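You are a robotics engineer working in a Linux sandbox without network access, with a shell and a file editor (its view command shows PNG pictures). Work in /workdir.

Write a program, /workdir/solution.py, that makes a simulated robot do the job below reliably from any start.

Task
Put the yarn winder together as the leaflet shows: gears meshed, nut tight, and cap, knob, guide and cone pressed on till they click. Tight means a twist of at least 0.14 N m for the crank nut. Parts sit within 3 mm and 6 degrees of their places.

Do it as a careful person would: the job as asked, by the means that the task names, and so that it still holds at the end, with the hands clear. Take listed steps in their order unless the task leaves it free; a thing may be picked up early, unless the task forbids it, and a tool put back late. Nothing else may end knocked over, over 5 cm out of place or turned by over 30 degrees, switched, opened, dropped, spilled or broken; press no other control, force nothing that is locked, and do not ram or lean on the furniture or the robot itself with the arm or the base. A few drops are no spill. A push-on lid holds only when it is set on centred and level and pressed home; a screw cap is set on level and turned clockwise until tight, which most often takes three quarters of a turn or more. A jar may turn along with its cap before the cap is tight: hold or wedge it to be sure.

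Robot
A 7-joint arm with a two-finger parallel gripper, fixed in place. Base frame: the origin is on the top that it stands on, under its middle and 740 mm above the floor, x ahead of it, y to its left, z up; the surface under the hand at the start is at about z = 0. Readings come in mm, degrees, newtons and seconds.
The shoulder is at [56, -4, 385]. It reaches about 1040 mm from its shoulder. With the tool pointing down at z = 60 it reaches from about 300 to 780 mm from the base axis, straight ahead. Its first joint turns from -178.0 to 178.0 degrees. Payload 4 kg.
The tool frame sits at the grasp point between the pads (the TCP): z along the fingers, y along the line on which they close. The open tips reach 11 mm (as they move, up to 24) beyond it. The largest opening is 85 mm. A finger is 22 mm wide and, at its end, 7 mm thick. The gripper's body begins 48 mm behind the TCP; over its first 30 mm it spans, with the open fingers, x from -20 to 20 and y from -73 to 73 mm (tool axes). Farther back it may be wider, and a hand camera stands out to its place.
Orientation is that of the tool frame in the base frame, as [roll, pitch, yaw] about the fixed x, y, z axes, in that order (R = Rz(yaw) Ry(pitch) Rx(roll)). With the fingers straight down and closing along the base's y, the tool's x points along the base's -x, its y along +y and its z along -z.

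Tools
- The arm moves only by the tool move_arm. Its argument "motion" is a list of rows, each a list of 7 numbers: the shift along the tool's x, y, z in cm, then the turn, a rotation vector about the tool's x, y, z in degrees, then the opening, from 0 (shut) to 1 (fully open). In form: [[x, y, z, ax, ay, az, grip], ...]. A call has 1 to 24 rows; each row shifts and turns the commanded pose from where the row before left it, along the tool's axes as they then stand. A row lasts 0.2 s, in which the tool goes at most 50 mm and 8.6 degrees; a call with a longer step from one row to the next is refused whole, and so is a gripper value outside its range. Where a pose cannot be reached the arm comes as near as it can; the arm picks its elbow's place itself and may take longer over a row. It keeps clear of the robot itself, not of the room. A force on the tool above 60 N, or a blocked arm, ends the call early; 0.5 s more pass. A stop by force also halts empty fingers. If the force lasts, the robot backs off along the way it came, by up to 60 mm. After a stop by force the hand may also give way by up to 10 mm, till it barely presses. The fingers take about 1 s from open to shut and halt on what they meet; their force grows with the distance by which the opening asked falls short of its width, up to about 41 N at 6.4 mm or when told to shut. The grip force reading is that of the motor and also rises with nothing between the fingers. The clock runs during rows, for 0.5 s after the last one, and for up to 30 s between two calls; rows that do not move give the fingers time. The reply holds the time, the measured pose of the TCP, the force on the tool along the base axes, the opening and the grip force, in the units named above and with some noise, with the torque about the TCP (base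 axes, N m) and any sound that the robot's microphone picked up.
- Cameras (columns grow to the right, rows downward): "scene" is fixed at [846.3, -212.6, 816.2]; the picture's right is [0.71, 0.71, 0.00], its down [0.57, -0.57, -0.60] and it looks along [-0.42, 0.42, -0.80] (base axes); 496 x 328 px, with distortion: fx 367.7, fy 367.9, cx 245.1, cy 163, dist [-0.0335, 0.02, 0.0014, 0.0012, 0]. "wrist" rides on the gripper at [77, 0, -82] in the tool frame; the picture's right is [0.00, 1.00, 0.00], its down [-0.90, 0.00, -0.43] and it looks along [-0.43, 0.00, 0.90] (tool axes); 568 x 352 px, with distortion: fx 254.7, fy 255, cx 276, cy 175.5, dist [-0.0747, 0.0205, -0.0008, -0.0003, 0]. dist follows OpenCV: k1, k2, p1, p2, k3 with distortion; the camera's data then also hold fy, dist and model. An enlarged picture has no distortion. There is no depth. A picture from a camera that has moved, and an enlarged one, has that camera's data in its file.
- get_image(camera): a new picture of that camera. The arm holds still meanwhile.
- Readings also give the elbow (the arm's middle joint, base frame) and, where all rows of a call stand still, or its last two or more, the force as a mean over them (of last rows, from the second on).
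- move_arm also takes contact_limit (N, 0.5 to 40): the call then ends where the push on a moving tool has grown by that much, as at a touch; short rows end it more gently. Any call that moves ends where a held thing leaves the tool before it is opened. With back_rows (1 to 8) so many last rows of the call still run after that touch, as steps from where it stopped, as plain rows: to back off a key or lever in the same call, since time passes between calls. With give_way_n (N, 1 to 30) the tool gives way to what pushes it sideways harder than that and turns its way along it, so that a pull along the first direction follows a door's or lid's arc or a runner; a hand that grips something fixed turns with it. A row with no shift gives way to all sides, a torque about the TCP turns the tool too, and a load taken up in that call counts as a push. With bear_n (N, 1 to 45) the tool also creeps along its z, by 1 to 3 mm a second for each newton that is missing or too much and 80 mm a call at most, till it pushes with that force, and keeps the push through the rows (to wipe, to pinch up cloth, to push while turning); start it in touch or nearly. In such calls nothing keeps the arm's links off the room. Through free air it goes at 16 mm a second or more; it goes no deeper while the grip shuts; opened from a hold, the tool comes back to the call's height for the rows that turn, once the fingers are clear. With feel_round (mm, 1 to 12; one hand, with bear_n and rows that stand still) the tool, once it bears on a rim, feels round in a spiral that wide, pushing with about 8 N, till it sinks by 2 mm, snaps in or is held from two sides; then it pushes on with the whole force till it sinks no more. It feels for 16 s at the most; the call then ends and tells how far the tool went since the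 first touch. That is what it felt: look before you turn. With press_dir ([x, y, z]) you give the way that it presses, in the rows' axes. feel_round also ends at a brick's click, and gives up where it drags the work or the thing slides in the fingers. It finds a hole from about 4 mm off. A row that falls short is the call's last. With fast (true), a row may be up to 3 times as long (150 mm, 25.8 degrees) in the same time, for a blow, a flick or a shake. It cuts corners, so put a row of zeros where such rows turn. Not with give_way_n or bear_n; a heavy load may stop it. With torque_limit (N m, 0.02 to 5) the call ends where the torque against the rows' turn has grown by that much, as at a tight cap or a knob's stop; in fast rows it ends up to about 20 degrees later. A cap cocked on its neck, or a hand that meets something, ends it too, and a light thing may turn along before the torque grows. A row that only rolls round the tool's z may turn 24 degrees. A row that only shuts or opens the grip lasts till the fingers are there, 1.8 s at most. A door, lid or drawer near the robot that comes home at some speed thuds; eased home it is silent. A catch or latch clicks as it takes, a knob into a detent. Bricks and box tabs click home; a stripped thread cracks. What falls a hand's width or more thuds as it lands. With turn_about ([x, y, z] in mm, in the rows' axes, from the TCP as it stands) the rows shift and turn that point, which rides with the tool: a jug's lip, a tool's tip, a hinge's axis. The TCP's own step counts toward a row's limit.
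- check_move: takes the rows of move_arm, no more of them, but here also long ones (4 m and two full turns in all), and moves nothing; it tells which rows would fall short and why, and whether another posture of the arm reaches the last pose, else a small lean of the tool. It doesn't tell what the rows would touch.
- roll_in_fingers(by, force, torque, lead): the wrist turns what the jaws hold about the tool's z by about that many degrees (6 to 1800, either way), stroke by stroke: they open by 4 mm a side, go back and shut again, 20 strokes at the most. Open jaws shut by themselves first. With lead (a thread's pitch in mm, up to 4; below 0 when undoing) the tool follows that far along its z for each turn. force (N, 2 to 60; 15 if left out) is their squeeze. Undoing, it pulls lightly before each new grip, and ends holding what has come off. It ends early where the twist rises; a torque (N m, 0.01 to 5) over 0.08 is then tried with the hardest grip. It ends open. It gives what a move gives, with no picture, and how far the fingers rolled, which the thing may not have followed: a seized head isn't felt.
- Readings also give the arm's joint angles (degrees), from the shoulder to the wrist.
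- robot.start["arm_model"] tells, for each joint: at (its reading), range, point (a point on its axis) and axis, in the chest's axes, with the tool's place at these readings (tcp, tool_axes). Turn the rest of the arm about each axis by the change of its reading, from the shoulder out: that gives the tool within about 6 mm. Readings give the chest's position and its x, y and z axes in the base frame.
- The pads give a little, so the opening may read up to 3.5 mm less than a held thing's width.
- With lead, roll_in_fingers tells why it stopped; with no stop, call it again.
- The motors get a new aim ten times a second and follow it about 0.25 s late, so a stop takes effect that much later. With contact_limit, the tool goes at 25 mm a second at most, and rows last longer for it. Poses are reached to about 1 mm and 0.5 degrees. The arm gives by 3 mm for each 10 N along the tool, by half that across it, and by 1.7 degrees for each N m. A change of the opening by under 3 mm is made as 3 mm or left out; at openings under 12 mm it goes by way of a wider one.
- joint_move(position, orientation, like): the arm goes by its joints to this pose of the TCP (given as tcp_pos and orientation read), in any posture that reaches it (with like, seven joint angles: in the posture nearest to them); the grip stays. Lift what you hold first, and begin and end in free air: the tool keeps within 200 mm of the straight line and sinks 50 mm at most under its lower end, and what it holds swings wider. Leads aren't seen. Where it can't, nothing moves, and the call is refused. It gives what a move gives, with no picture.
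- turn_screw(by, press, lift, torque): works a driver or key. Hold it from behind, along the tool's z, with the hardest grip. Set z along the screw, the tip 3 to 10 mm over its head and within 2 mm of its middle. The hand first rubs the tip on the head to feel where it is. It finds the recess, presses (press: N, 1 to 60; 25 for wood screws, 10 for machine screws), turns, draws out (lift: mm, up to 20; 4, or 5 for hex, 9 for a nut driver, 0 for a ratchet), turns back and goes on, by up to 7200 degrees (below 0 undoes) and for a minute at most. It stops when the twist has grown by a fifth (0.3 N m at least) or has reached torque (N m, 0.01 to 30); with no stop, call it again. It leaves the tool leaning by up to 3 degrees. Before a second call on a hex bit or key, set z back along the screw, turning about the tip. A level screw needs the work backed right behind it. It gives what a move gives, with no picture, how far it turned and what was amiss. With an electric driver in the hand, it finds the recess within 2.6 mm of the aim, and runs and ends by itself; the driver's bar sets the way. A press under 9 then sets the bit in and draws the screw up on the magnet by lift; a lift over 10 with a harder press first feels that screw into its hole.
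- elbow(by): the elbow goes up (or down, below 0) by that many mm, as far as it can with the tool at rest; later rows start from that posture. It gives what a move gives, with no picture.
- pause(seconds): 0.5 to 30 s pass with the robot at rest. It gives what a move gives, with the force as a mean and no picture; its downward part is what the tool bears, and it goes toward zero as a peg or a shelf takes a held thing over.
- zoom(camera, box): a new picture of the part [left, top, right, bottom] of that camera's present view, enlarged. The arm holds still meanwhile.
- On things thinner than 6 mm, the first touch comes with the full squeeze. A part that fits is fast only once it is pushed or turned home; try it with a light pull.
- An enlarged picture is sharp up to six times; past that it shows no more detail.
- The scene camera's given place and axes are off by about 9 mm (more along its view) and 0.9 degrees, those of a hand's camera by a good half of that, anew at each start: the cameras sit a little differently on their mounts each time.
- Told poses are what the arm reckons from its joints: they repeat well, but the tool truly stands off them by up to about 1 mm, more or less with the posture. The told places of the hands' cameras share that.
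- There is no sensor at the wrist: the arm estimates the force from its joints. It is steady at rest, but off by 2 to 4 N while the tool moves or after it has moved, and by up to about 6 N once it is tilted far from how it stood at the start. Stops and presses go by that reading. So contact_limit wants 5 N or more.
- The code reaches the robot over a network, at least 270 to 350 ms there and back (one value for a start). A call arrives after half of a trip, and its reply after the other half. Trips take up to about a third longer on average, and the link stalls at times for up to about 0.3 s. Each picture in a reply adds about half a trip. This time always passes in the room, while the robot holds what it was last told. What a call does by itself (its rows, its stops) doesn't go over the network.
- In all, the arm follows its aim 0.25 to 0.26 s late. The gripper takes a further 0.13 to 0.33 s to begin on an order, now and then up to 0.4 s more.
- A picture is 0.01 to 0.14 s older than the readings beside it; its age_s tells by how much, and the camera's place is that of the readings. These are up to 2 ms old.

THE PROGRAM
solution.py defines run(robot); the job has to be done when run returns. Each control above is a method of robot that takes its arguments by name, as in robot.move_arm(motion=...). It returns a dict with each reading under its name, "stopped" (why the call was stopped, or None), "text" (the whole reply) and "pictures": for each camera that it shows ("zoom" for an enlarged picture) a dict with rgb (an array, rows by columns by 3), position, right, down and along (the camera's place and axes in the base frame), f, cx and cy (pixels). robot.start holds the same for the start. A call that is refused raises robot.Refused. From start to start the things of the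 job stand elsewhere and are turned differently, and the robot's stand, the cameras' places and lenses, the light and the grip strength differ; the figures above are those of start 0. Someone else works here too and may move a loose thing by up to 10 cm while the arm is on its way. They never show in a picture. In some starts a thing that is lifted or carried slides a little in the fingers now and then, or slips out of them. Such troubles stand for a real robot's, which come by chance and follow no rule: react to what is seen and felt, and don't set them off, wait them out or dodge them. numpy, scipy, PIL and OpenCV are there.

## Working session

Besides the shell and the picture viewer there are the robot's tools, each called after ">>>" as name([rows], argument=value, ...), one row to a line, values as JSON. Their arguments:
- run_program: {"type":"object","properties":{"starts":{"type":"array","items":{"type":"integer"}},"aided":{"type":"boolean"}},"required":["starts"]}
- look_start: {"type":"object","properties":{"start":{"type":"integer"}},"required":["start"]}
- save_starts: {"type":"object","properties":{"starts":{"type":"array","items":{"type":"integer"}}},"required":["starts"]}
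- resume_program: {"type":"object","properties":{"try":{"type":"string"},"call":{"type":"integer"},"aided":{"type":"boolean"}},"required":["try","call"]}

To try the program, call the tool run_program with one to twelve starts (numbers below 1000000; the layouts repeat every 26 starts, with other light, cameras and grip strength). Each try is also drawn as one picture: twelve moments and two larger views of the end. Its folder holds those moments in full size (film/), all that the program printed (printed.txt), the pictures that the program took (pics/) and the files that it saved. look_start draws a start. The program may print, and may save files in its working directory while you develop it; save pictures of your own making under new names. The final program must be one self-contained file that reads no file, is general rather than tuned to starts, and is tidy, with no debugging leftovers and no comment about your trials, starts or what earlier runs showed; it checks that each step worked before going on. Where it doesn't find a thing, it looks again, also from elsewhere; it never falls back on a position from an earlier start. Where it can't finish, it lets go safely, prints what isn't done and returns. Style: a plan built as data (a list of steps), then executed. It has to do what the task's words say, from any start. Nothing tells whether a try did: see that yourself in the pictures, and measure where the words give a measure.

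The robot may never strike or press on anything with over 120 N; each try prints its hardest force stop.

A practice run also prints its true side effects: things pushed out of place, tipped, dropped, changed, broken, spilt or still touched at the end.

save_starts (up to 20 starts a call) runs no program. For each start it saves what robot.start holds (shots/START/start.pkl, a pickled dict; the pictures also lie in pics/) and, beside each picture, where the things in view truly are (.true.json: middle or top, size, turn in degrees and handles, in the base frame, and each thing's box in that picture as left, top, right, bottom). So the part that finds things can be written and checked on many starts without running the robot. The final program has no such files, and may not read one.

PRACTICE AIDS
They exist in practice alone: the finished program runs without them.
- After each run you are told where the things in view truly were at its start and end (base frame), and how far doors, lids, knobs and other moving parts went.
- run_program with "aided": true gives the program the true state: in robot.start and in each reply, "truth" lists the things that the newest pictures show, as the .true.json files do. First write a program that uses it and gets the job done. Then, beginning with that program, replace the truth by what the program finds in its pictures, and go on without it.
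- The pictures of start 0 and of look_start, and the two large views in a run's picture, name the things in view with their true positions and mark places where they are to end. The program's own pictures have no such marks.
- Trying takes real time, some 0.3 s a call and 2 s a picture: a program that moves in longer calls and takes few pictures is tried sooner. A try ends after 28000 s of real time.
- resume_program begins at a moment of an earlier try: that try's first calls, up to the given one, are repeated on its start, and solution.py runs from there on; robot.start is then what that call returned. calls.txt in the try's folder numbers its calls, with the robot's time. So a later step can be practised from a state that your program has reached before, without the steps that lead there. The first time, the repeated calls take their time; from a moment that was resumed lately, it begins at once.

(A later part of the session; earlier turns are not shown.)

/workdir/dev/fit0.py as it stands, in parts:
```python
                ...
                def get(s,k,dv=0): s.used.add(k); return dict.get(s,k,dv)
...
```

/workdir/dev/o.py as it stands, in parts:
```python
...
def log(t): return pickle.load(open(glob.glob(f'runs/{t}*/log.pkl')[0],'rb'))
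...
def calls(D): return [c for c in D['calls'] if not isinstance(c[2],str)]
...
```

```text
truly, at the start (base frame, mm): small gear middle [584.0, 177.0, 27.0], turned 17.0 degrees; idler gear middle [607.0, 321.0, 12.0], turned 60.0 degrees; crank gear middle [415.0, 248.0, 13.0], turned 20.0 degrees; crank nut middle [468.0, -103.0, 8.0], turned 118.0 degrees; axle cap middle [500.0, -66.0, 8.0], turned -51.0 degrees; crank knob middle [320.0, 110.0, 9.0], turned -92.0 degrees; yarn guide middle [210.0, -232.0, 69.0], turned -101.0 degrees; winding cone middle [497.0, 119.0, 37.0], turned 40.0 degrees; leaflet middle [629.0, -139.0, 133.0], turned -135.0 degrees; peg block middle [219.0, -184.0, 17.0], turned -101.0 degrees
truly, at the end (base frame, mm): small gear middle [470.0, 53.0, 45.0], turned 28.0 degrees; idler gear middle [438.0, 21.0, 30.0], turned 3.0 degrees; crank gear middle [390.0, -27.0, 31.0], turned 179.0 degrees; crank nut middle [390.0, -27.0, 50.0], turned 137.0 degrees; axle cap middle [438.0, 21.0, 51.0], turned -42.0 degrees; crank knob middle [362.0, -27.0, 48.0], turned 77.0 degrees; yarn guide middle [210.0, -232.0, 69.0], turned -101.0 degrees; winding cone middle [457.0, 413.0, 30.0], turned 70.0 degrees; peg block middle [219.0, -184.0, 17.0], turned -101.0 degrees
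 joint 0  [ 194.3 -247.4  208.6] tilt 15 F [2.  0.2 0.9] g 0.0 [-75  19   3 131 -26  37 -70] 
[ 648.6 #244]     move_ 3  [ 194.4 -247.4  208.6] tilt 15 F [2.  0.3 1. ] g 0.0  
[ 648.6 #245] recognise yarn guide [ 209.2 -231.7   69.4] s=0.47 sup=37 at [ 208.9 -232.1   69.4] tilt 0.3 err [-1.1 -0.1  0.4] ttilt 0
[ 648.6 #246] TAKE yarn guide cost 71 width 16 tilts 54 54 to [522.8 106.7  16.7] hold [ 6.6 11.4 56.2]
press in the guide: there is no clear way for the hand
[ 648.6 #246] inspect yarn guide
[ 648.6 #246] look for yarn guide [ 208.9 -232.1   69.4] 230.0
[ 655.8 #247]     joint 0  [ 185.  -213.7  199.5] tilt 5 F [ 0.8 -0.1  0.6] g 0.0 [-57  18   1 135   4  32   8] 
[ 660.9 #248]     joint 0  [ 224.  -217.6  208.6] tilt 15 F [ 1.6  1.4 -0.1] g 0.0 [-37  16   0 138  32  29  87] 
[ 662.4 #249]     move_ 3  [ 224.  -217.6  208.6] tilt 15 F [ 1.6  1.4 -0.2] g 0.0  
[ 662.4 #250] recognise yarn guide [ 208.9 -232.1   69.4] s=0.58 sup=54 at [ 208.9 -234.2   69.4] tilt 0.8 err [-1.1 -2.2  0.4] ttilt 0
[ 662.4 #251] TAKE yarn guide cost 72 width 16 tilts 54 54 to [522.8 106.7  16.7] hold [ 9.3  9.3 56.2]
press in the guide: there is no clear way for the hand
[ 662.4 #251] inspect yarn guide
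[ 662.4 #251] look for yarn guide [ 208.9 -234.2   69.4] 230.0
[ 668.4 #252]     joint 0  [ 227.5 -234.   208.9] tilt 15 F [2.6 0.1 0.3] g 0.0 [-43  24   1 123  14  45  33] 
[ 669.9 #253]     move_ 3  [ 227.6 -233.9  208.9] tilt 15 F [2.6 0.1 0.4] g 0.0  
[ 669.9 #254] recognise yarn guide [ 208.9 -234.2   69.4] s=0.60 sup=56 at [ 208.9 -232.3   69.3] tilt 1.4 err [-1.1 -0.3  0.3] ttilt 0
[ 669.9 #255] TAKE yarn guide cost 71 width 16 tilts 55 54 to [522.8 106.7  16.7] hold [ 9.3  9.3 56.2]
press in the guide: there is no clear way for the hand
[ 669.9 #255] inspect yarn guide
[ 669.9 #255] look for yarn guide [ 208.9 -232.3   69.3] 230.0
[ 675.5 #256]     joint 0  [ 208.7 -251.7  209.4] tilt 15 F [2.3 0.4 0.8] g 0.0 [-64  25   2 119  -9  49 -17] 
[ 677.0 #257]     move_ 3  [ 208.7 -251.6  209.3] tilt 15 F [2.4 0.5 0.8] g 0.0  
[ 677.0 #258] recognise yarn guide [ 208.9 -232.3   69.3] s=0.57 sup=54 at [ 209.2 -232.    69.4] tilt 0.9 err [-0.8 -0.   0.4] ttilt 0
[ 677.0 #259] TAKE yarn guide cost 70 width 16 tilts 55 54 to [522.8 106.7  16.7] hold [ 9.3  9.3 56.2]
press in the guide: there is no clear way for the hand
Not done: press in the guide, press on the cone
[ 680.5 #260]     move_ 3  [ 209.3 -251.1  260.3] tilt 15 F [ 1.2 -0.3 -0.5] g 0.0  
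[ 680.5 #260] END cpu 51

start 23: the program ran to its end; ended at 736 s after 280 calls; force stops 0; side effects: none; picture: runs/022_start23/film.png
truly, at the start (base frame, mm): small gear middle [629.0, -42.0, 27.0], turned 100.0 degrees; idler gear middle [278.0, -170.0, 12.0], turned -77.0 degrees; crank gear middle [314.0, 123.0, 13.0], turned 173.0 degrees; crank nut middle [707.0, -380.0, 8.0], turned 129.0 degrees; axle cap middle [798.0, -116.0, 8.0], turned -23.0 degrees; crank knob middle [696.0, -101.0, 9.0], turned -11.0 degrees; yarn guide middle [721.0, -265.0, 69.0], turned -45.0 degrees; winding cone middle [543.0, -257.0, 39.0], turned 4.0 degrees; leaflet middle [667.0, 144.0, 133.0], turned -45.0 degrees; flower painting middle [191.0, 382.0, 60.0], turned -45.0 degrees
truly, at the end (base frame, mm): idler gear middle [474.0, -57.0, 30.0], turned -77.0 degrees; crank gear middle [522.0, -105.0, 31.0], turned -95.0 degrees; axle cap middle [474.0, -57.0, 51.0], turned 12.0 degrees; crank knob middle [519.0, -133.0, 48.0], turned -59.0 degrees; yarn guide middle [389.0, 29.0, 82.0], turned -42.0 degrees; winding cone middle [445.0, -20.0, 115.0], turned -121.0 degrees; leaflet middle [667.0, 144.0, 133.0], turned -45.0 degrees; peg block middle [685.0, -231.0, 17.0], turned -45.0 degrees
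] g 0.0 [-28  50   0  82   9  48  49] 
[ 679.6 #257]     joint 0  [ 530.9 -246.7  130.2] tilt 17 F [-2.1  1.1  1.2] g 0.0 [-25  43  -2 106  28  18 120] 
[ 681.9 #258]     move_ 3  [ 530.8 -247.   100.9] tilt 17 F [1.  2.9 0.9] g 41.9  
[ 681.9 #259] measure winding cone s=0.58 sup=95 at [ 542.7 -256.7   39.9] tilt 85.0 err [-0.3  0.3  0.9] ttilt 85 moved [-0.94, 0.39, -0.06] [ 0.3  0.2 -0.1]
[ 683.7 #260]     move_ 2  [ 533.4 -249.9   85.6] tilt 17 F [0.6 0.5 1.2] g 41.9  
[ 686.4 #261]     move_ 9 {'contact_limit': 9} [ 540.8 -259.    48.3] tilt 17 F [0.6 0.3 0.8] g 41.9  
[ 688.3 #262]     move_ 1  [ 541.3 -258.2   48.9] tilt 17 F [ 2.6 -0.1  2.4] g 36.8  
[ 689.8 #263]     move_ 3  [ 540.8 -258.9   72.3] tilt 17 F [0.8 0.9 0.9] g 36.8  
[ 693.3 #264]     move_ 12  [ 540.5 -258.8  352.7] tilt 17 F [-1.4  0.9  0.6] g 36.8  
[ 699.9 #265]     joint 0  [ 418.4 -115.6  223. ] tilt 25 F [-0.6  0.3 -1.1] g 36.8 [-41  34 -11 104 -17  58  35] 
[ 706.8 #266]     joint 0  [398.4  -6.7 225.3] tilt 57 F [-1.9 -0.2 -0.9] g 36.8 [-46  43  -4 120 -52  64 -64] 
[ 714.2 #267]     joint 0  [437.  -26.6 225. ] tilt 69 F [-2.   1.4 -0.6] g 36.8 [ -53   51    1  137  -86   69 -165] 
[ 716.0 #268]     move_ 5  [437.5 -25.8 144.3] tilt 69 F [-0.7  3.6 -0.7] g 36.8  
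[ 716.0 #269] measure winding cone s=0.30 sup=17 at [445.3 -20.3 144.7] tilt 0.9 err [ 0.3 -0.3  0.7] ttilt 0 moved [0.44, 0.33, 0.15] [-0.1 -1.   0.2]
[ 716.0 #269] INHAND winding cone true-pred [-0.2 -0.1  0.4] tilt 0 pred 0 grip 31.4
[ 718.0 #270]     move_ 2  [436.4 -26.  134.9] tilt 70 F [0.7 1.5 1.1] g 36.8  
[ 720.7 #271]     move_ 9 {'contact_limit': 8} [436.9 -25.8 115.7] tilt 70 F [-3.9  2.9  6.6] g 36.8  
[ 720.7 #271] threaded 1.6 off [0.2 0.8]
[ 722.1 #272]     move_ 3  [436.7 -25.6 115.6] tilt 70 F [-2.4  2.9  8.9] g 36.8  
[ 723.8 #273]     move_ 4  [436.8 -25.3 115.4] tilt 70 F [-2.9  2.5 13.1] g 36.8  
[ 725.4 #274]     move_ 4  [436.9 -25.  114.9] tilt 71 F [-3.1  1.2 17.5] g 36.8  
[ 727.1 #275]     move_ 4  [436.7 -25.  114.1] tilt 71 F [-2.8 -0.6 21. ] g 36.8  ['heard: snap']
[ 727.1 #275] let go at [443.1 -23.1  58.1] in base [-46.1   2.   58.1]
[ 728.9 #276]     move_ 5  [436.3 -25.2 114.2] tilt 71 F [ 1.   1.1 12.8] g 36.8  
[ 731.1 #277]     move_ 1  [436.3 -25.4 114.3] tilt 71 F [0.9 1.7 1.6] g 41.9  
[ 733.3 #278]     move_ 7  [397.3 -61.9 127.1] tilt 70 F [ 1.4  3.  -0.3] g 41.9  
[ 735.4 #279]     move_ 6  [397.2 -61.4 260.5] tilt 70 F [ 0.9 -0.1 -0.8] g 41.9  
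[ 735.4 #279] END cpu 42

start 25: the program ran to its end; ended at 942 s after 386 calls; force stops 0; side effects: none; picture: runs/022_start25/film.png
truly, at the start (base frame, mm): small gear middle [407.0, 403.0, 27.0], turned 77.0 degrees; idler gear middle [130.0, 341.0, 12.0], turned 146.0 degrees; crank gear middle [288.0, 177.0, 13.0], turned -78.0 degrees; crank nut middle [471.0, 152.0, 8.0], turned -177.0 degrees; axle cap middle [419.0, 204.0, 8.0], turned -174.0 degrees; crank knob middle [739.0, 499.0, 9.0], turned 158.0 degrees; yarn guide middle [766.0, 273.0, 69.0], turned -21.0 degrees; winding cone middle [693.0, 246.0, 44.0], turned 144.0 degrees; leaflet middle [401.0, 556.0, 133.0], turned -2.0 degrees; peg block middle [720.0, 291.0, 17.0], turned -21.0 degrees
truly, at the end (base frame, mm): small gear middle [380.0, 295.0, 45.0], turned 77.0 degrees; idler gear middle [425.0, 295.0, 30.0], turned 71.0 degrees; crank gear middle [493.0, 295.0, 31.0], turned -42.0 degrees; axle cap middle [426.0, 295.0, 51.0], turned -162.0 degrees; crank knob middle [514.0, 276.0, 48.0], turned -1.0 degrees; yarn guide middle [305.0, 295.0, 82.0], turned 7.0 degrees; winding cone middle [618.0, 122.0, 36.0], turned -151.0 degrees; peg block middle [720.0, 291.0, 17.0], turned -21.0 degrees
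0  [602.5 121.6 129.2] tilt 24 F [-2.6  2.3  0.2] g 0.0 [21 63  0 58 15 78  8] 
[ 903.4 #365]     joint 0  [617.8 159.9 128. ] tilt 44 F [-1.9  1.3 -1.9] g 0.0 [36 67  0 61 40 77 49] 
[ 905.9 #366]     move_ 4  [617.6 159.7  82.7] tilt 44 F [-2.9  1.4  1.7] g 42.2  
[ 905.9 #367] measure winding cone s=0.59 sup=94 at [617.2 123.8  36.9] tilt 94.9 err [0.2 1.8 0.9] ttilt 94 moved [-0.51, 0.93, -0.3] [-0.7  0.1 -0.1]
[ 907.7 #368]     move_ 2  [619.6 150.7  71.7] tilt 44 F [-2.7  1.7 -1. ] g 42.2  
[ 910.1 #369]     move_ 8 {'contact_limit': 9} [624.4 122.9  42.6] tilt 44 F [-0.6  0.3 -0.4] g 42.2  
[ 911.5 #370]     move_ 1  [624.5 123.3  43. ] tilt 44 F [-0.4  0.6  0. ] g 37.1  
[ 913.0 #371]     move_ 1  [624.4 123.3  43. ] tilt 44 F [-0.4  0.5 -0.5] g 42.5  
[ 915.0 #372]     move_ 6  [616.7 161.3  81.8] tilt 44 F [ 0.5 -0.9 -1.6] g 42.5  
press on the cone: the fingers did not close on the winding cone
[ 915.0 #372] inspect winding cone
[ 915.0 #372] look for winding cone [617.2 123.8  36.9] 230.0
[ 916.7 #373]     move_ 3  [617.5 160.7 102.2] tilt 44 F [-0.8  0.5 -0.6] g 42.5  
[ 919.6 #374]     joint 0  [638.1 128.9 176.5] tilt 15 F [-0.8  0.2 -1.3] g 42.5 [14 62 -1 47  5 85 34] 
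[ 921.8 #375]     move_ 3  [637.6 129.4 176.6] tilt 15 F [-1.   0.2 -1.5] g 0.0  
[ 921.8 #376] recognise winding cone [617.2 123.8  36.9] s=0.70 sup=153 at [618.4 124.1  38.2] tilt 91.0 err [0.4 2.1 2.2] ttilt 94
[ 921.8 #377] TAKE winding cone cost 32 width 33 tilts 44 49 to [379.9 294.8  58. ] hold [ 4.6 -6.5 52.7]
[ 927.2 #378]     joint 0  [615.  160.6 102.4] tilt 44 F [-2.   0.8  0.4] g 0.0 [36 68  0 65 42 72 44] 
[ 929.4 #379]     move_ 3  [614.3 159.8  82.6] tilt 44 F [-1.3  2.5 -0.6] g 41.5  
[ 929.4 #380] measure winding cone s=0.59 sup=94 at [618.1 124.5  38. ] tilt 91.4 err [0.1 2.5 2. ] ttilt 94 moved [-0.29, 0.35, -0.14] [-0.5  0.  -0. ]
[ 931.2 #381]     move_ 2  [617.  150.1  71.5] tilt 44 F [-1.7  1.7 -0.3] g 41.5  
[ 934.1 #382]     move_ 9 {'contact_limit': 9} [624.1 123.1  42.6] tilt 44 F [-2.7  1.7 -2.3] g 41.5  
[ 935.7 #383]     move_ 1  [624.2 123.5  43. ] tilt 44 F [-2.8  1.8 -2. ] g 37.1  
[ 937.2 #384]     move_ 1  [624.1 123.4  42.9] tilt 44 F [-2.8  1.7 -2.4] g 42.5  
[ 939.5 #385]     move_ 7  [614.2 161.6  82.8] tilt 44 F [-2.1  1.2 -2.7] g 42.5  
press on the cone: the fingers did not close on the winding cone
Not done: press on the cone
[ 941.9 #386]     move_ 7  [614.4 160.8 261.4] tilt 44 F [-0.5  1.7 -0.1] g 42.5  
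[ 941.9 #386] END cpu 64
```

```bash
cd /workdir
for r in runs/022_*; do echo "== $r"; grep -v "^\[" $r/printed.txt | grep -v "^  " | sort | uniq -c | sort -rn | head -6;  done; grep -h INHAND runs/022_*/printed.txt | cut -c15-120 | awk '{print}' | sort -k2,3 | sed 's/INHAND //' | awk '{k=$1" "$2; $1="";$2="";$3=""; a[k]=a[k] "|" $0} END{for(k in a) print k, a[k]}' | sed 's/ tilt / t/g; s/ pred /\//g; s/ grip [0-9.]*//g; s/  */ /g'
```

```text
== runs/022_start0
== runs/022_start10
== runs/022_start13
== runs/022_start14
      1 put on the small gear: there is no way to take the small gear
      1 put on the small gear: the small gear slipped out of the fingers
      1 Traceback (most recent call last):
      1 RuntimeError: dev time limit
      1 
== runs/022_start2
== runs/022_start21
      6 press in the guide: there is no clear way for the hand
      1 Not done: press in the guide, press on the cone
== runs/022_start23
== runs/022_start25
      6 press on the cone: the fingers did not close on the winding cone
      1 mesh the crank gear: the crank gear slipped out of the fingers
      1 Not done: press on the cone
== runs/022_start3
      5 press on the knob: the crank knob cannot be taken off the base
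      1 press on the knob: the crank knob is not home
      1 mesh the idler gear: the idler gear is not where it was seen
      1 Not done: press on the knob, press in the guide, press on the cone
== runs/022_start4
      4 press on the knob: there is no clear way for the hand
      1 press on the knob: the crank knob slipped out of the fingers
== runs/022_start7
      5 press on the cone: there is no clear way for the hand
      1 put on the small gear: the small gear is not where it was seen
      1 press on the cone: the hand met something on its way
      1 Not done: press on the cone
== runs/022_start8
      6 press on the cone: the fingers did not close on the winding cone
      2 put on the small gear: the fingers did not close on the winding cone
      1 press on the cap: the axle cap is not where it was seen
      1 Not done: press on the cone
NHAND idler | true-pred [ 0. -0.1 -0. ] t1/0| true-pred [ 0.2 0.9 -0.2] t0/0| true-pred [-0.4 0.1 0.1] t0/0| true-pred [-0.5 -0.3 1.3] t1/0
crank knob | [ 0.1 0.1 -0. ] t0/0| [ 0.2 -0.2 0.1] t91/90| [ 0.5 -0.9 -0.9] t1/1| [ 0.6 -0. -1.3] t0/0| [ 0.7 0.3 -0.5] t0/0| [ 0.7 -0.3 -0.1] t1/0| [ 1.9 -0.6 1.1] t1/0| [ 5.8 -0.5 7. ] t20/0| [-0. 0.2 -0.2] t0/0| [-0. 0.7 -0.4] t90/90| [-0.3 1. -0.2] t0/0| [-0.4 -0. 0.1] t1/0| [-0.7 0.2 -0.4] t90/90| [-0.9 0.5 -0.9] t3/0| [-1.1 0.3 2.2] t1/0| [-1.3 -0.2 0. ] t91/90| [-1.4 0. 0.6] t90/90| [0.5 0.5 0.4] t1/0| [0.5 1. 0.3] t2/0| [2. 0. 0.5] t90/90
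NHAND small | true-pred [ 1. 0.6 -0.2] t0/0| true-pred [-0.2 -0. -0.2] t0/0| true-pred [-0.3 -0. 0.2] t1/0| true-pred [-0.4 0.3 -0.2] t0/0| true-pred [-0.4 -0.2 -0.4] t0/0| true-pred [-0.5 -0.5 0.3] t1/0| true-pred [-0.7 -1. 0.1] t0/0| true-pred [-0.9 1. -1.3] t0/0| true-pred [-1.1 0.1 -0. ] t0/0| true-pred [-1.1 0.7 -0.2] t0/0| true-pred [-1.3 0.3 0. ] t0/0
crank gear | [-0.1 0.3 -0.2] t0/0| [-0.2 0.8 1. ] t1/0| [-0.3 0.1 -0.4] t0/0| [-0.3 -0.2 0.4] t0/0| [-0.6 -0.1 0. ] t0/0| [-1. 0.7 0. ] t0/0| [-1. -1. -0.1] t1/0| [-1.3 0.2 0.2] t0/0| [-1.4 0.2 -0.6] t0/0| [-1.4 -0. -0.2] t0/0| [-1.7 -0.4 -1. ] t1/0
winding cone | [ 0.1 -0.5 1.7] t1/0| [ 0.2 -0.6 0.3] t86/85| [-0.1 0.5 4.3] t5/0| [-0.2 -0.1 0.4] t0/0| [-0.6 2.6 0. ] t86/91| [-1. 0.1 4.4] t3/0| [-1.2 0.2 1.7] t0/0| [-1.5 -0.7 1.4] t95/95| [-2.1 -0.5 0.6] t95/95| [-2.3 -0.7 1.3] t95/95| [-2.6 -0.8 0.4] t1/0
crank nut | [ 0.1 -0.3 -0.3] t1/0| [ 0.2 -0.5 0.8] t1/0| [-0. -0.8 -0.6] t1/0| [-0.1 0.4 0.7] t1/0| [-0.2 -0.3 -0.8] t0/0| [-0.5 -0.3 0.4] t1/0| [-0.7 1. -0.1] t1/0| [-1. 0. 0.6] t1/0| [-1.1 -0.7 0.2] t1/0| [-1.7 -0. -0.2] t1/0| [0.1 0.1 0.6] t2/0
yarn guide | [ 0.1 -0.2 -1.2] t1/0| [ 0.2 -1.1 0.5] t2/0| [ 0.4 0.3 -0.6] t2/0| [ 2.2 -0.3 2.3] t0/0| [-0.4 0.1 -0.9] t2/0| [-0.4 -0.9 -0.9] t1/0| [-0.8 -0.1 -2.2] t91/90| [-0.9 0.3 -1.8] t1/0| [-2.4 0.5 -3.9] t2/0| [3. 0.2 1.2] t1/0
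axle cap | [ 0. 0.1 -0.4] t1/0| [ 0.4 -0.8 -1. ] t1/0| [ 0.5 -0.9 -0. ] t0/0| [ 0.7 -1.3 0.1] t1/0| [ 1.3 -0. -0.2] t0/0| [-0.4 0.8 -1. ] t1/0| [-0.7 -0.1 -0. ] t0/0| [-0.8 0.1 -0.8] t1/0| [-0.8 -0.4 -0.9] t1/0| [-1. 0.3 -0.3] t4/0| [-1. -0.6 -0.8] t0/0
small gear | [ 0.1 0.4 -0.3] t107/108| [-0.9 -0.9 0.9] t108/108| [-1. 1.1 0.9] t108/108| [-1. -0.6 0.8] t107/108| [-1.1 -0.6 0.2] t107/108| [-1.3 0.5 0. ] t0/0
idler gear | [ 0.2 0.6 -0.8] t1/0| [ 0.5 -0.1 0.1] t0/0| [-0.5 0.7 0.3] t0/0| [-0.7 0.5 -0.7] t0/0| [-0.7 -0.1 -0. ] t0/0| [-0.8 -0.2 -0.4] t0/0| [-0.9 0.7 0. ] t1/0| [-0.9 -0.9 -0.4] t0/0| [-1.2 0.2 0.2] t0/0
NHAND crank | true-pred [ 1.2 -1. -0.2] t1/0
NHAND winding | true-pred [ 0.8 -0.8 0.6] t110/112| true-pred [-1.4 0.1 1.4] t106/106| true-pred [-1.6 -1.4 0.3] t112/117| true-pred [-2. -0.6 0.8] t111/111| true-pred [-3.2 -0.1 3.4] t114/111| true-pred [-5.9 -0.9 1.1] t120/117
```

```bash
cd /workdir && grep -v "joint 0\|move_ [0-9]*  \[" runs/022_start14/printed.txt | sed -n 20,100p | cut -c1-200
```

```text
[  50.7 #32] recognise idler gear [457.5 187.1   5. ] s=0.55 sup=31 at [456.3 173.8  12.1] tilt 0.0 err [-0.7 -0.2  0.1] ttilt 0
[  50.7 #33] recognise small gear [177.8 364.3   5. ] s=0.59 sup=57 at [181.2 364.2  27.1] tilt 0.1 err [-0.8  0.2  0.1] ttilt 0
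[  50.7 #34] recognise yarn guide [689.6 307.9  69.5] s=0.03 sup=-24 at [689.6 307.8  69.5] tilt 0.0 err [-98.4 -11.2   0.5] ttilt 0
[  50.7 #35] recognise crank nut [527.9 342.4   7.5] none
[  50.7 #36] recognise crank nut [199.7 361.9   7.5] none
[  50.7 #37] recognise crank knob [546.4 197.7   8.5] s=0.80 sup=54 at [545.  196.9   8.7] tilt 88.8 err [-1.  -0.1 -0.3] ttilt 90
[  50.7 #37] look for yarn guide [738.8 312.8  16.5] 340
[  72.0 #41] recognise peg block [729.1 311.2  10. ] s=0.88 sup=29 at [738.1 312.3  16.4] tilt 0.0 err [-0.9 -0.7 -0.6] ttilt 0
[  72.0 #42] recognise yarn guide [787.4 317.3  69.4] s=0.44 sup=33 at [788.9 319.   69.5] tilt 0.4 err [ 0.9 -0.   0.5] ttilt 0
[  72.0 #43] recognise crank nut [547.4 283.9   7.5] s=0.14 sup=-4 at [543.  293.4   7.5] tilt 0.0 err [-173.   151.4   -0.5] ttilt 0
[  72.0 #44] recognise crank nut [553.9 368.4   7.5] none
[  72.0 #44] look for crank nut [716.4 140.9   7.5] 340
[  80.6 #48] recognise crank nut [716.4 144.1   7.5] s=0.53 sup=27 at [715.6 143.    7.5] tilt 0.0 err [-0.4  1.  -0.5] ttilt 0
[  80.6 #48] look for axle cap [283.6 168.2   7.5] 340
[  89.5 #52] recognise axle cap [283.6 170.7   7.5] s=0.69 sup=20 at [281.9 171.    7.5] tilt 0.0 err [-2.1  0.  -0.5] ttilt 0
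[  89.5 #52] ===== put on the small gear cpu 23
[  89.5 #52] inspect winding cone
[  89.5 #52] look for winding cone [547.3 317.1  29.7] 230.0
[  98.7 #56] recognise winding cone [547.3 317.1  29.7] s=0.60 sup=116 at [548.1 318.4  29.7] tilt 116.6 err [0.1 0.4 1.7] ttilt 117
[  98.7 #57] TAKE winding cone cost 120 width 33 tilts 17 17 to [618.3  82.6  52.2] hold [17.9 13.2 48. ]
[ 113.5 #60] measure winding cone s=0.52 sup=79 at [548.1 316.7  29.8] tilt 116.1 err [ 0.1 -1.3  1.8] ttilt 117 moved [0.09, -1.65, 0.03] [-0.4 -0.4  0.1]
[ 118.0 #62]     move_ 9 {'contact_limit': 9} [555.8 318.8  49.2] tilt 17 F [ 1.1 -1.7  2.1] g 41.6  
[ 127.0 #68] measure winding cone s=0.55 sup=77 at [585.3  48.2  51.8] tilt 124.1 err [-1.7 -0.8  0.8] ttilt 120 moved [-4.77, 0.26, -0.11] [-0.  -7.7  0.1]
[ 127.0 #68] INHAND winding cone true-pred [-5.9 -0.9  1.1] tilt 120 pred 117 grip 36.2
[ 128.9 #70] measure winding cone s=0.54 sup=76 at [584.   43.8  50.1] tilt 117.0 err [-2.  -1.2  0.1] ttilt 112 moved [0.33, -0.11, -0.16] [ 0.  -0.3  0.1]
[ 128.9 #70] INHAND winding cone true-pred [-1.6 -1.4  0.3] tilt 112 pred 117 grip 37.1
[ 132.5 #71]     move_ 12 {'contact_limit': 6} [589.2  36.7  50.8] tilt 10 F [ 1.8 -2.2  1.7] g 36.0  ['stopped in row 10: the force on the tool changed by as much as was asked; the commanded pose now
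[ 132.5 #71] let go at [618.8  82.2  56.1] in base [ 193.5 -212.6   56.1]
[ 137.4 #74] inspect small gear
[ 137.4 #74] look for small gear [181.2 364.2  27.1] 230.0
[ 146.1 #79] recognise small gear [181.2 364.2  27.1] s=0.59 sup=57 at [181.8 363.8  27.3] tilt 0.3 err [-0.2 -0.2  0.3] ttilt 0
[ 146.1 #80] TAKE small gear cost 3 width 19 tilts 0 0 to [379.4 294.4  18. ] hold [ 0.   0.  42.2]
[ 151.8 #83] measure small gear s=0.58 sup=55 at [182.2 363.4  27.4] tilt 0.2 err [ 0.2 -0.6  0.4] ttilt 0 moved [0.39, -0.36, 0.09] [0.1 0.2 0. ]
[ 156.3 #85]     move_ 9 {'contact_limit': 9} [182.2 363.2  43.3] tilt 0 F [ 2.  -1.5  0.8] g 28.0  
put on the small gear: the small gear slipped out of the fingers
[ 163.8 #90] inspect small gear
[ 163.8 #90] look for small gear [379.4 294.2   0. ] 340
[ 169.2 #94] recognise small gear [406.9 159.6   5. ] s=0.54 sup=48 at [420.8 185.9  13.2] tilt 107.8 err [-0.2 -0.1  0.2] ttilt 108
[ 169.2 #94] look for small gear [420.8 185.9  13.2] 230.0
[ 177.7 #98] recognise small gear [420.8 185.9  13.2] s=0.64 sup=35 at [420.7 185.7  13.3] tilt 108.1 err [-0.3 -0.3  0.3] ttilt 108
[ 177.7 #99] TAKE small gear cost 161 width 19 tilts 28 0 to [438.1  53.6  21.6] hold [-20.   11.5  21. ]
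[ 192.0 #102] measure small gear s=0.58 sup=52 at [421.1 185.2  13.4] tilt 108.4 err [ 0.1 -0.8  0.4] ttilt 108 moved [0.41, -0.5, 0.1] [-0.2  0.2  0.5]
[ 196.4 #104]     move_ 8 {'contact_limit': 9} [413.4 193.7  33.9] tilt 28 F [ 2.1 -1.8 -0.6] g 28.0  
[ 208.0 #111] measure small gear s=0.49 sup=29 at [439.1  28.2  35.3] tilt 107.6 err [-0.9 -0.8  0.3] ttilt 107 moved [-0.37, 0.29, -0.05] [-0.   0.2  0.1]
[ 208.0 #111] INHAND small gear true-pred [-1.1 -0.6  0.2] tilt 107 pred 108 grip 37.0
[ 211.8 #112]     move_ 12 {'contact_limit': 6} [440.5  27.   37.1] tilt 0 F [ 0.3 -0.7  2.3] g 18.8  ['stopped in row 11: the force on the tool changed by as much as was asked; the commanded pose now
[ 211.8 #112] let go at [438.2  54.   21.9] in base [  12.9 -240.5   21.9]
[ 216.7 #115] inspect small gear
[ 216.7 #115] look for small gear [439.9  28.5  13.7] 230.0
[ 222.3 #118] recognise small gear [439.9  28.5  13.7] s=0.66 sup=65 at [438.8  29.4  13.3] tilt 108.2 err [-1.2  1.4  0.3] ttilt 108
[ 222.3 #119] TAKE small gear cost 112 width 19 tilts 0 0 to [441.9   2.4  21.6] hold [-15.4   0.   25. ]
[ 232.7 #122] measure small gear s=0.65 sup=63 at [438.4  28.6  13.3] tilt 108.5 err [-1.6  0.6  0.3] ttilt 108 moved [-0.38, -0.82, 0.02] [ 0.3  0.1 -0.5]
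[ 237.0 #124]     move_ 8 {'contact_limit': 9} [438.9  26.2  28.4] tilt 0 F [ 1.  -2.8  1.1] g 28.0  
[ 251.4 #129] measure small gear s=0.55 sup=35 at [439.9  27.9  34.7] tilt 106.7 err [-0.1 -0.1 -0.3] ttilt 107 moved [-0.01, 0.32, 0.03] [-0.   1.4  0.1]
[ 251.4 #129] INHAND small gear true-pred [ 0.1  0.4 -0.3] tilt 107 pred 108 grip 36.9
[ 255.2 #130]     move_ 12 {'contact_limit': 6} [440.   30.6  28.8] tilt 0 F [ 1.2 -2.8  1.4] g 18.8  ['stopped in row 12: the force on the tool changed by as much as was asked; the commanded pose now
[ 255.2 #130] let go at [442.5   2.1  21.2] in base [  17.1 -292.4   21.2]
[ 259.9 #133] inspect small gear
[ 259.9 #133] look for small gear [440.7  28.1  13.4] 230.0
[ 268.4 #136] recognise small gear [440.7  28.1  13.4] s=0.71 sup=37 at [439.7  28.   13.5] tilt 106.9 err [-1.3 -0.   0.5] ttilt 108
[ 268.4 #137] TAKE small gear cost 116 width 19 tilts 1 0 to [438.1  53.6  21.6] hold [-15.4   0.   25. ]
[ 283.3 #140] measure small gear s=0.64 sup=62 at [440.2  28.6  13.5] tilt 107.4 err [-0.8  0.6  0.5] ttilt 108 moved [0.49, 0.57, 0.03] [-0.6 -0.  -0.1]
[ 287.5 #142]     move_ 8 {'contact_limit': 9} [440.2  31.1  28.7] tilt 1 F [ 1.1 -1.3  0.9] g 28.0  
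[ 302.0 #147] measure small gear s=0.51 sup=31 at [439.7  28.6  35. ] tilt 107.0 err [-1.3 -0.4  1. ] ttilt 108 moved [-0.53, 0.49, -0.07] [-0.  1.  0.]
[ 302.0 #147] INHAND small gear true-pred [-0.9 -0.9  0.9] tilt 108 pred 108 grip 37.1
[ 305.6 #148]     move_ 12 {'contact_limit': 6} [440.4  25.2  28.8] tilt 0 F [ 1.5 -1.2  1.2] g 18.8  ['stopped in row 11: the force on the tool changed by as much as was asked; the commanded pose now
[ 305.6 #148] let go at [438.   54.1  21.4] in base [  12.7 -240.4   21.4]
[ 310.5 #151] inspect small gear
[ 310.5 #151] look for small gear [439.7  28.4  13.5] 230.0
[ 319.8 #154] recognise small gear [439.7  28.4  13.5] s=0.65 sup=30 at [440.2  29.   13.6] tilt 107.0 err [-0.8  0.   0.6] ttilt 108
[ 319.8 #155] TAKE small gear cost 116 width 19 tilts 1 0 to [441.9   2.4  21.6] hold [-15.4   0.   25. ]
[ 333.9 #158] measure small gear s=0.65 sup=64 at [439.6  28.7  13.6] tilt 107.5 err [-1.4 -0.3  0.6] ttilt 108 moved [-0.6, -0.3, 0.04] [ 0.5  0.  -0.1]
[ 338.4 #160]     move_ 9 {'contact_limit': 9} [439.8  26.3  29.3] tilt 1 F [-0.5 -1.4  0.6] g 28.0  
[ 353.1 #165] measure small gear s=0.57 sup=37 at [440.3  27.9  34.9] tilt 107.6 err [-0.7  0.9  0.9] ttilt 108 moved [-0.02, 0.52, 0.03] [-0.   0.6  0.1]
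[ 353.1 #165] INHAND small gear true-pred [-1.   1.1  0.9] tilt 108 pred 108 grip 37.0
[ 356.9 #166]     move_ 12 {'contact_limit': 6} [440.   30.5  29.4] tilt 0 F [ 0.9 -0.1  2.1] g 18.8  ['stopped in row 11: the force on the tool changed by as much as was asked; the commanded pose now
[ 356.9 #166] let go at [442.5   2.3  21.7] in base [  17.1 -292.3   21.7]
put on the small gear: there is no way to take the small gear
[ 362.2 #169] inspect small gear
[ 362.2 #169] look for small gear [440.5  27.9  13.5] 230.0
[ 367.2 #172] recognise small gear [440.5  27.9  13.5] s=0.67 sup=66 at [439.8  27.5  13.4] tilt 107.9 err [-1.2  0.5  0.4] ttilt 108
```

```bash
cd /workdir && awk '/===== press on the knob/{f=1} f' runs/022_start3/printed.txt | grep -v "joint 0" | head -64 | cut -c1-190
```

```text
[ 486.9 #172] ===== press on the knob cpu 31
[ 486.9 #172] look for crank gear [543.6 294.9  31. ] 230.0
[ 491.9 #174]     move_ 3  [559.9 285.  170.6] tilt 15 F [-0.8 -1.1 -1.6] g 0.0  
[ 491.9 #175] inspect crank knob
[ 491.9 #175] look for crank knob [831.5 262.6   8.6] 230.0
[ 499.7 #178]     move_ 4  [735.  318.9  95.1] tilt 45 F [-1.8 -0.5  1. ] g 0.0  
[ 499.7 #179] recognise crank knob [831.5 262.6   8.6] s=0.85 sup=38 at [832.  262.8   8.7] tilt 89.8 err [ 0.  -0.2 -0.3] ttilt 90
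[ 499.7 #180] TAKE crank knob cost 98 width 40 tilts 30 0 to [628.7  76.5   8.5] hold [-17.1   5.3  20. ]
[ 505.0 #181]     move_ 4  [735.  318.6 153.8] tilt 45 F [ 0.3 -1.3 -1.7] g 0.0  
[ 513.8 #184]     move_ 5  [809.  239.   73.5] tilt 30 F [ 0.5 -0.1  0.3] g 48.8  
[ 513.8 #185] measure crank knob s=0.92 sup=39 at [831.9 263.1   8.4] tilt 89.9 err [-0.1  0.1 -0.6] ttilt 90 moved [-0.1, 0.23, -0.27] [-0.1 -0.1  0.1]
[ 515.6 #186]     move_ 2  [814.4 245.3  60.6] tilt 30 F [-0.2  1.  -1.2] g 48.8  
[ 518.2 #187]     move_ 9 {'contact_limit': 9} [828.1 259.6  26.5] tilt 30 F [-1.2  0.3  0.7] g 48.8  
[ 519.6 #188]     move_ 1  [828.2 258.9  25.9] tilt 30 F [-0.7  0.8  0.5] g 39.5  
[ 521.0 #189]     move_ 3  [828.  259.3  49.5] tilt 30 F [ 0.6 -0.4 -1.1] g 39.5  
[ 522.7 #190]     move_ 3  [828.2 259.1  68.2] tilt 30 F [ 0.5  0.7 -2.2] g 40.1  
[ 526.7 #192]     move_ 3  [619.7  94.6  48.5] tilt 0 F [ 0.2 -2.7 -0.4] g 40.1  
[ 526.7 #193] measure crank knob s=0.83 sup=33 at [614.9  91.5  30.1] tilt 90.0 err [-0.1  0.5  0.1] ttilt 90 moved [1.76, 0.49, 0.45] [-0.  0.  0.]
[ 526.7 #193] INHAND crank knob true-pred [2.  0.  0.5] tilt 90 pred 90 grip 27.8
[ 530.4 #194]     move_ 12 {'contact_limit': 6} [619.3  94.4  27. ] tilt 0 F [-0.2 -0.5  0.7] g 40.1  ['stopped in row 11: the force on the tool changed by as much as was asked; the commande
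[ 530.4 #194] let go at [627.2  75.9   8.6] in base [ 152.2 -218.8    8.6]
[ 531.8 #195]     move_ 3  [619.4  94.5  27. ] tilt 0 F [ 0.1 -0.5  0.3] g 40.1  
[ 533.3 #196]     move_ 1  [619.4  94.5  27. ] tilt 0 F [ 0.2 -0.5  0.1] g 49.2  
[ 535.7 #197]     move_ 7  [618.7  94.6  82.3] tilt 0 F [ 1.3 -0.5 -1.8] g 49.2  
[ 535.7 #197] inspect crank knob
[ 535.7 #197] look for crank knob [614.6  91.4   8.6] 230.0
[ 541.4 #199]     move_ 3  [604.9  74.9 148. ] tilt 15 F [ 1.9  0.4 -1.9] g 0.0  
[ 541.4 #200] recognise crank knob [614.6  91.4   8.6] s=0.79 sup=50 at [616.8  92.8   8.7] tilt 89.8 err [-0.2 -0.2 -0.3] ttilt 90
[ 541.4 #201] TAKE crank knob cost 80 width 17 tilts 36 54 to [564.9 276.7  27.9] hold [-19.7   0.   43.2]
[ 554.5 #204]     move_ 3  [581.5 135.2  72.9] tilt 36 F [-0.8 -0.5  0.1] g 26.0  
[ 554.5 #205] measure crank knob s=0.94 sup=43 at [617.2  92.4   8.7] tilt 89.3 err [ 0.2 -0.6 -0.3] ttilt 90 moved [0.38, -0.43, -0.05] [ 0.4  0.3 -0. ]
[ 556.2 #206]     move_ 2  [588.1 128.1  61.3] tilt 35 F [ 0.6  0.1 -0.2] g 26.0  
[ 558.7 #207]     move_ 8 {'contact_limit': 9} [602.4 109.2  28. ] tilt 35 F [-0.4 -0.1 -1.8] g 26.0  
[ 560.1 #208]     move_ 1  [602.3 109.3  28.1] tilt 35 F [-0.2  0.  -1.6] g 16.7  
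[ 561.6 #209]     move_ 3  [602.7 110.   53.1] tilt 35 F [-1.2 -1.  -1.8] g 16.7  
[ 563.9 #210]     move_ 7  [602.7 110.7 182.8] tilt 35 F [ 0.4 -1.4 -2.2] g 16.7  
[ 574.9 #214]     move_ 5  [565.  257.8 102.2] tilt 54 F [ 0.9 -1.   0.4] g 16.7  
[ 574.9 #215] measure crank knob s=0.36 sup=8 at [563.3 279.7  80.4] tilt 6.6 err [ 0.3 -6.3  0.4] ttilt 20 moved [2.43, -0.63, 1.65] [-0.1 -6.6 -0.1]
[ 574.9 #215] INHAND crank knob true-pred [ 5.8 -0.5  7. ] tilt 20 pred 0 grip 27.7
[ 576.7 #216]     move_ 2  [566.7 252.5  89.7] tilt 61 F [0.  0.9 0.8] g 16.7  
[ 579.6 #217]     move_ 10 {'contact_limit': 8} [566.8 253.1  68.1] tilt 61 F [0.7 1.5 5.3] g 16.7  
[ 579.6 #217] threaded 1.2 off [-0.   0.8]
[ 581.2 #218]     move_ 4  [567.1 253.3  68. ] tilt 61 F [-0.4  0.2  8.7] g 16.7  
[ 582.8 #219]     move_ 4  [568.1 253.7  67.8] tilt 61 F [ 0.  -0.9 12.4] g 16.7  
[ 584.4 #220]     move_ 4  [568.7 254.   67.4] tilt 61 F [-0.1 -0.6 14.9] g 16.7  
[ 586.2 #221]     move_ 5  [570.2 254.3  66.7] tilt 62 F [ 0.1 -1.5 19.4] g 16.7  
[ 588.0 #222]     move_ 5  [571.5 254.1  65.9] tilt 62 F [ 1.6 -2.3 21.9] g 16.7  
[ 588.0 #222] let go at [570.1 279.2  27.3] in base [ 94.8 -15.6  27.3]
[ 589.9 #223]     move_ 5  [571.5 253.7  65.9] tilt 61 F [ 2.3  2.1 14.8] g 16.7  
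[ 591.8 #224]     move_ 1  [571.4 253.2  65.9] tilt 62 F [-0.2  3.2  1.9] g 26.4  
[ 593.8 #225]     move_ 6  [570.6 206.   84.5] tilt 61 F [0.2 3.5 1.5] g 26.4  
press on the knob: the crank knob is not home
[ 593.8 #225] inspect crank knob
[ 593.8 #225] look for crank knob [570.1 278.6   0. ] 340
[ 595.7 #226]     move_ 3  [570.4 205.7 113.7] tilt 61 F [ 1.   1.4 -1.2] g 26.4  
[ 605.6 #229]     move_ 3  [573.8 352.5 235.4] tilt 15 F [ 0.  -1.5 -2.1] g 0.0  
[ 605.6 #231] recognise crank knob [606.7 263.3   8.5] s=0.81 sup=56 at [609.1 268.5   8.6] tilt 89.0 err [ 0.1 -0.5 -0.4] ttilt 90
[ 605.6 #231] look for crank knob [609.1 268.5   8.6] 230.0
[ 611.9 #233]     move_ 3  [598.  219.4 140.2] tilt 15 F [ 1.2  0.6 -1.3] g 0.0  
[ 611.9 #234] recognise crank knob [609.1 268.5   8.6] s=0.91 sup=29 at [608.8 269.1   8.7] tilt 88.8 err [-0.2  0.1 -0.3] ttilt 90
press on the knob: the crank knob cannot be taken off the base
[ 611.9 #235] inspect crank knob
[ 611.9 #235] look for crank knob [608.8 269.1   8.7] 230.0
[ 619.5 #237]     move_ 3  [591.6 278.9 148.5] tilt 15 F [-1.2 -1.1 -1.4] g 0.0  
```

```bash
cd /workdir && grep -n -B12 -A3 "hand met something" runs/022_start7/printed.txt | cut -c1-330; grep -n -B3 "no clear way" runs/022_start4/printed.txt | cut -c1-170 | head -8
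```

```text
427-[ 893.1 #357]     move_ 3  [ 332.9 -408.4   95.1] tilt 18 F [0.1 1.  0.3] g 41.5  
428-[ 893.1 #358] measure winding cone s=0.56 sup=89 at [ 334.1 -424.3   39.5] tilt 84.4 err [ 1.1 -0.3  0.5] ttilt 85 moved [-0.38, -0.31, 0.03] [ 0.3 -0.1  0.1]
429-[ 895.0 #359]     move_ 2  [ 332.3 -414.1   80.4] tilt 18 F [0.1 0.3 1. ] g 41.5  
430-[ 897.6 #360]     move_ 9 {'contact_limit': 9} [ 333.  -426.8   42.7] tilt 18 F [0.  1.3 0. ] g 41.5  
431-[ 899.7 #361]     move_ 1  [ 332.9 -426.5   43. ] tilt 18 F [-0.1  1.5  0.6] g 36.8  
432-[ 901.1 #362]     move_ 3  [ 333.3 -426.2   66.9] tilt 18 F [ 1.   0.5 -1.1] g 36.8  
433-[ 905.2 #363]     move_ 14  [ 293.7 -364.5  346.9] tilt 18 F [-0.2  0.3 -0.4] g 36.8  
434-[ 907.2 #364]     move_ 5  [ 293.6 -364.2  423. ] tilt 18 F [-0.1  1.1 -2.5] g 36.8  
435-[ 910.2 #365]     joint 0  [ 357.7 -166.4  352.3] tilt 18 F [-1.3  0.7  0.8] g 36.8 [-61  10 -19 110 -16  63 118] 
436-[ 913.0 #366]     joint 0  [414.7  -9.3 373. ] tilt 46 F [-1.7 -1.6  1.4] g 36.8 [-50  10 -12 122 -50  64 130] 
437-[ 915.8 #367]     joint 0  [471.1  53.2 422.3] tilt 68 F [-2.9  1.6  2.4] g 36.8 [-37  11  -1 135 -84  66 142] 
438-[ 921.8 #368]     move_ 12  [478.8  65.7 419. ] tilt 66 F [-2.5 -0.5  2.6] g 36.8  ['the upper arm leant on something, up to 72 N', 'hardest press of base, trunk or arm so far: 67 N', 'stops so far: 1', 'stopped in row 2: the arm was blocked (upper arm on something outside); the commanded pose is now the measured']
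439:press on the cone: the hand met something on its way
440-[ 925.2 #369]     joint 0  [524.1 187.6 288.5] tilt 55 F [-0.3  0.4  3.1] g 36.8 [-46  52 -61 113 -27  23  97] ['hardest press of base, trunk or arm so far: 67 N', 'stops so far: 1']
441-[ 928.0 #370]     joint 0  [494.3 254.6 116.4] tilt 27 F [ 0.  -0.4  0.8] g 36.8 [ -4  55 -31  95  -2  36  82] ['hardest press of base, trunk or arm so far: 67 N', 'stops so far: 1']
442-[ 931.0 #371]     joint 0  [553.3 282.   84.8] tilt 17 F [-0.9  0.2 -1.3] g 36.8 [39 58  0 78 23 49 65] ['hardest press of base, trunk or arm so far: 67 N', 'stops so far: 1']
267-[ 619.7 #227]     move_ 3  [210.1 509.3 148.1] tilt 15 F [1.  1.8 1.5] g 0.0  
268-[ 619.7 #228] recognise crank knob [210.4 489.8   8.6] s=0.83 sup=34 at [209.9 489.3   8.7] tilt 89.7 err [ 0.9 -0.7 -0.3] ttilt 90
269-[ 619.7 #229] TAKE crank knob cost 34 width 17 tilts 36 54 to [232. 508.   0.] hold [-19.7   0.   33.2]
270:press on the knob: there is no clear way for the hand
--
278-[ 640.9 #235]     move_ 3  [229.5 488.8 148.1] tilt 15 F [0.  1.1 0.2] g 0.0  
279-[ 640.9 #236] recognise crank knob [209.9 489.3   8.7] s=0.73 sup=49 at [209.7 489.2   8.7] tilt 88.9 err [ 0.7 -0.8 -0.3] ttilt 90
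280-[ 640.9 #237] TAKE crank knob cost 37 width 17 tilts 35 54 to [232. 508.   0.] hold [-19.7   0.   33.2]
```

```bash
cd /workdir && cat > /tmp/q.py <<'EOF'
exec(open('dev/o.py').read())
D=log('022_start7'); C=calls(D)
for n in range(360,372):
    c=C[n-1]; print(n,c[0],c[2].get('tcp_pos'),c[2].get('joint angles'),c[2].get('elbow'))
print(C[367][2]['text'])
# largest elbow drift over all runs
for r in sorted(glob.glob('runs/022_*')):
    D=log(r[5:]); J=np.array([c[2]['joint angles'] for c in calls(D) if 'joint angles' in c[2]])[3:]
    print(r[9:],'j1',J[:,0].min(),J[:,0].max(),'j2min',J[:,1].min(),'|j3|',np.sort(np.abs(J[:,2]))[-5:],'j4max',J[:,3].max(),'j5',np.abs(J[:,4]).max(),'j6',J[:,5].min(),J[:,5].max(),'j7',np.abs(J[:,6]).max())
EOF
python3 /tmp/q.py
```

```text
360 move_arm [333.0, -426.8, 42.7] [-43.6, 53.3, 10.4, 110.5, 52.7, 4.0, 62.6] [301.1, -237.1, 636.1]
361 move_arm [332.9, -426.5, 43.0] [-43.6, 53.2, 10.5, 110.6, 52.7, 3.9, 62.6] [301.1, -237.1, 636.1]
362 move_arm [333.3, -426.2, 66.9] [-46.6, 49.7, 6.0, 110.9, 52.6, 8.4, 64.5] [276.9, -237.0, 657.2]
363 move_arm [293.7, -364.5, 346.9] [-71.7, 13.0, -26.6, 108.0, 23.6, 48.8, 98.6] [82.9, -89.0, 795.2]
364 move_arm [293.6, -364.2, 423.0] [-73.1, 8.5, -27.1, 98.1, 17.7, 61.5, 106.0] [71.3, -58.1, 801.0]
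365 joint_move [357.7, -166.4, 352.3] [-61.4, 9.7, -18.7, 110.1, -16.3, 63.0, 118.4] [87.8, -63.0, 800.1]
366 joint_move [414.7, -9.3, 373.0] [-50.2, 10.2, -11.5, 122.3, -50.0, 64.3, 129.9] [101.8, -60.1, 799.0]
367 joint_move [471.1, 53.2, 422.3] [-36.6, 10.7, -0.9, 134.7, -84.1, 66.5, 142.1] [119.0, -51.1, 797.9]
368 move_arm [478.8, 65.7, 419.0] [-90.0, 45.8, -91.6, 133.0, -56.1, 10.2, 115.6] [47.9, -297.1, 683.0]
369 joint_move [524.1, 187.6, 288.5] [-46.4, 51.9, -60.9, 113.3, -26.8, 22.6, 96.6] [279.9, -243.0, 648.9]
370 joint_move [494.3, 254.6, 116.4] [-4.4, 55.2, -31.0, 95.4, -2.4, 35.9, 81.5] [402.0, -32.1, 628.1]
371 joint_move [553.3, 282.0, 84.8] [38.7, 58.2, -0.3, 77.9, 23.3, 49.1, 64.7] [342.0, 219.0, 606.9]
time_s: 921.8
tcp_pos: [478.8, 65.7, 419.0]
orientation: [177.3, -66.4, 47.9]
force: [-2.5, -0.5, 2.6]
torque: [0.23, 0.31, 0.02]
finger_gap: 36.8
grip_force: 38.1
joint angles: [-90.0, 45.8, -91.6, 133.0, -56.1, 10.2, 115.6]
elbow: [47.9, -297.1, 683.0]
joints allow a turn about the tool's z of: [310.0, -200.0]
the upper arm leant on something, up to 72 N
chest position: [0.2, -0.1, 384.8]
chest axes: [[1.0, 0.0, 0.0], [0.0, 1.0, 0.0], [0.0, 0.0, 1.0]]
hardest press of base, trunk or arm so far: 67 N
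stops so far: 1
stopped in row 2: the arm was blocked (upper arm on something outside); the commanded pose is now the measured one
start0 j1 -60.4 92.9 j2min 7.6 |j3| [68.1 68.4 68.6 72.5 76.2] j4max 141.1 j5 129.2 j6 -17.2 95.7 j7 175.2
start10 j1 -48.0 67.1 j2min 7.4 |j3| [ 5.8  5.8  7.8 23.1 43.3] j4max 144.8 j5 86.5 j6 -62.1 99.3 j7 166.5
start13 j1 -52.4 40.6 j2min 7.7 |j3| [ 6.1  6.2  6.8 27.1 47.2] j4max 142.1 j5 102.2 j6 -62.5 101.7 j7 162.2
start14 j1 -45.8 71.7 j2min 7.6 |j3| [ 8.8  8.8  9.7 11.6 12.7] j4max 126.9 j5 72.9 j6 9.1 91.6 j7 161.5
start2 j1 -59.7 53.6 j2min 7.5 |j3| [ 8.6 10.6 16.3 28.7 49.8] j4max 139.1 j5 90.7 j6 -8.5 91.5 j7 171.1
start21 j1 -75.3 56.6 j2min 7.7 |j3| [14.7 14.7 18.9 26.4 42.9] j4max 140.2 j5 102.9 j6 -63.8 91.6 j7 159.9
start23 j1 -59.7 53.6 j2min 7.5 |j3| [ 8.6 10.6 16.3 28.7 49.8] j4max 139.1 j5 90.7 j6 -8.5 91.5 j7 171.1
start25 j1 -47.5 138.3 j2min 7.6 |j3| [54.4 54.6 54.8 56.9 57.2] j4max 136.3 j5 92.2 j6 -25.8 92.7 j7 173.8
start3 j1 -46.6 78.7 j2min 7.4 |j3| [ 6.5  6.5  6.6 23.1 39.4] j4max 127.0 j5 67.5 j6 5.7 91.6 j7 161.2
start4 j1 -48.6 88.9 j2min 6.9 |j3| [36.6 39.1 43.1 49.2 64.5] j4max 136.3 j5 125.9 j6 -5.0 101.8 j7 176.1
start7 j1 -90.0 48.7 j2min 7.4 |j3| [44.5 44.6 44.6 60.9 91.6] j4max 144.2 j5 123.4 j6 -53.1 118.7 j7 176.4
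start8 j1 -49.3 143.3 j2min 7.5 |j3| [44.9 45.  45.1 45.1 46.6] j4max 133.9 j5 86.7 j6 -25.7 100.2 j7 174.7
```

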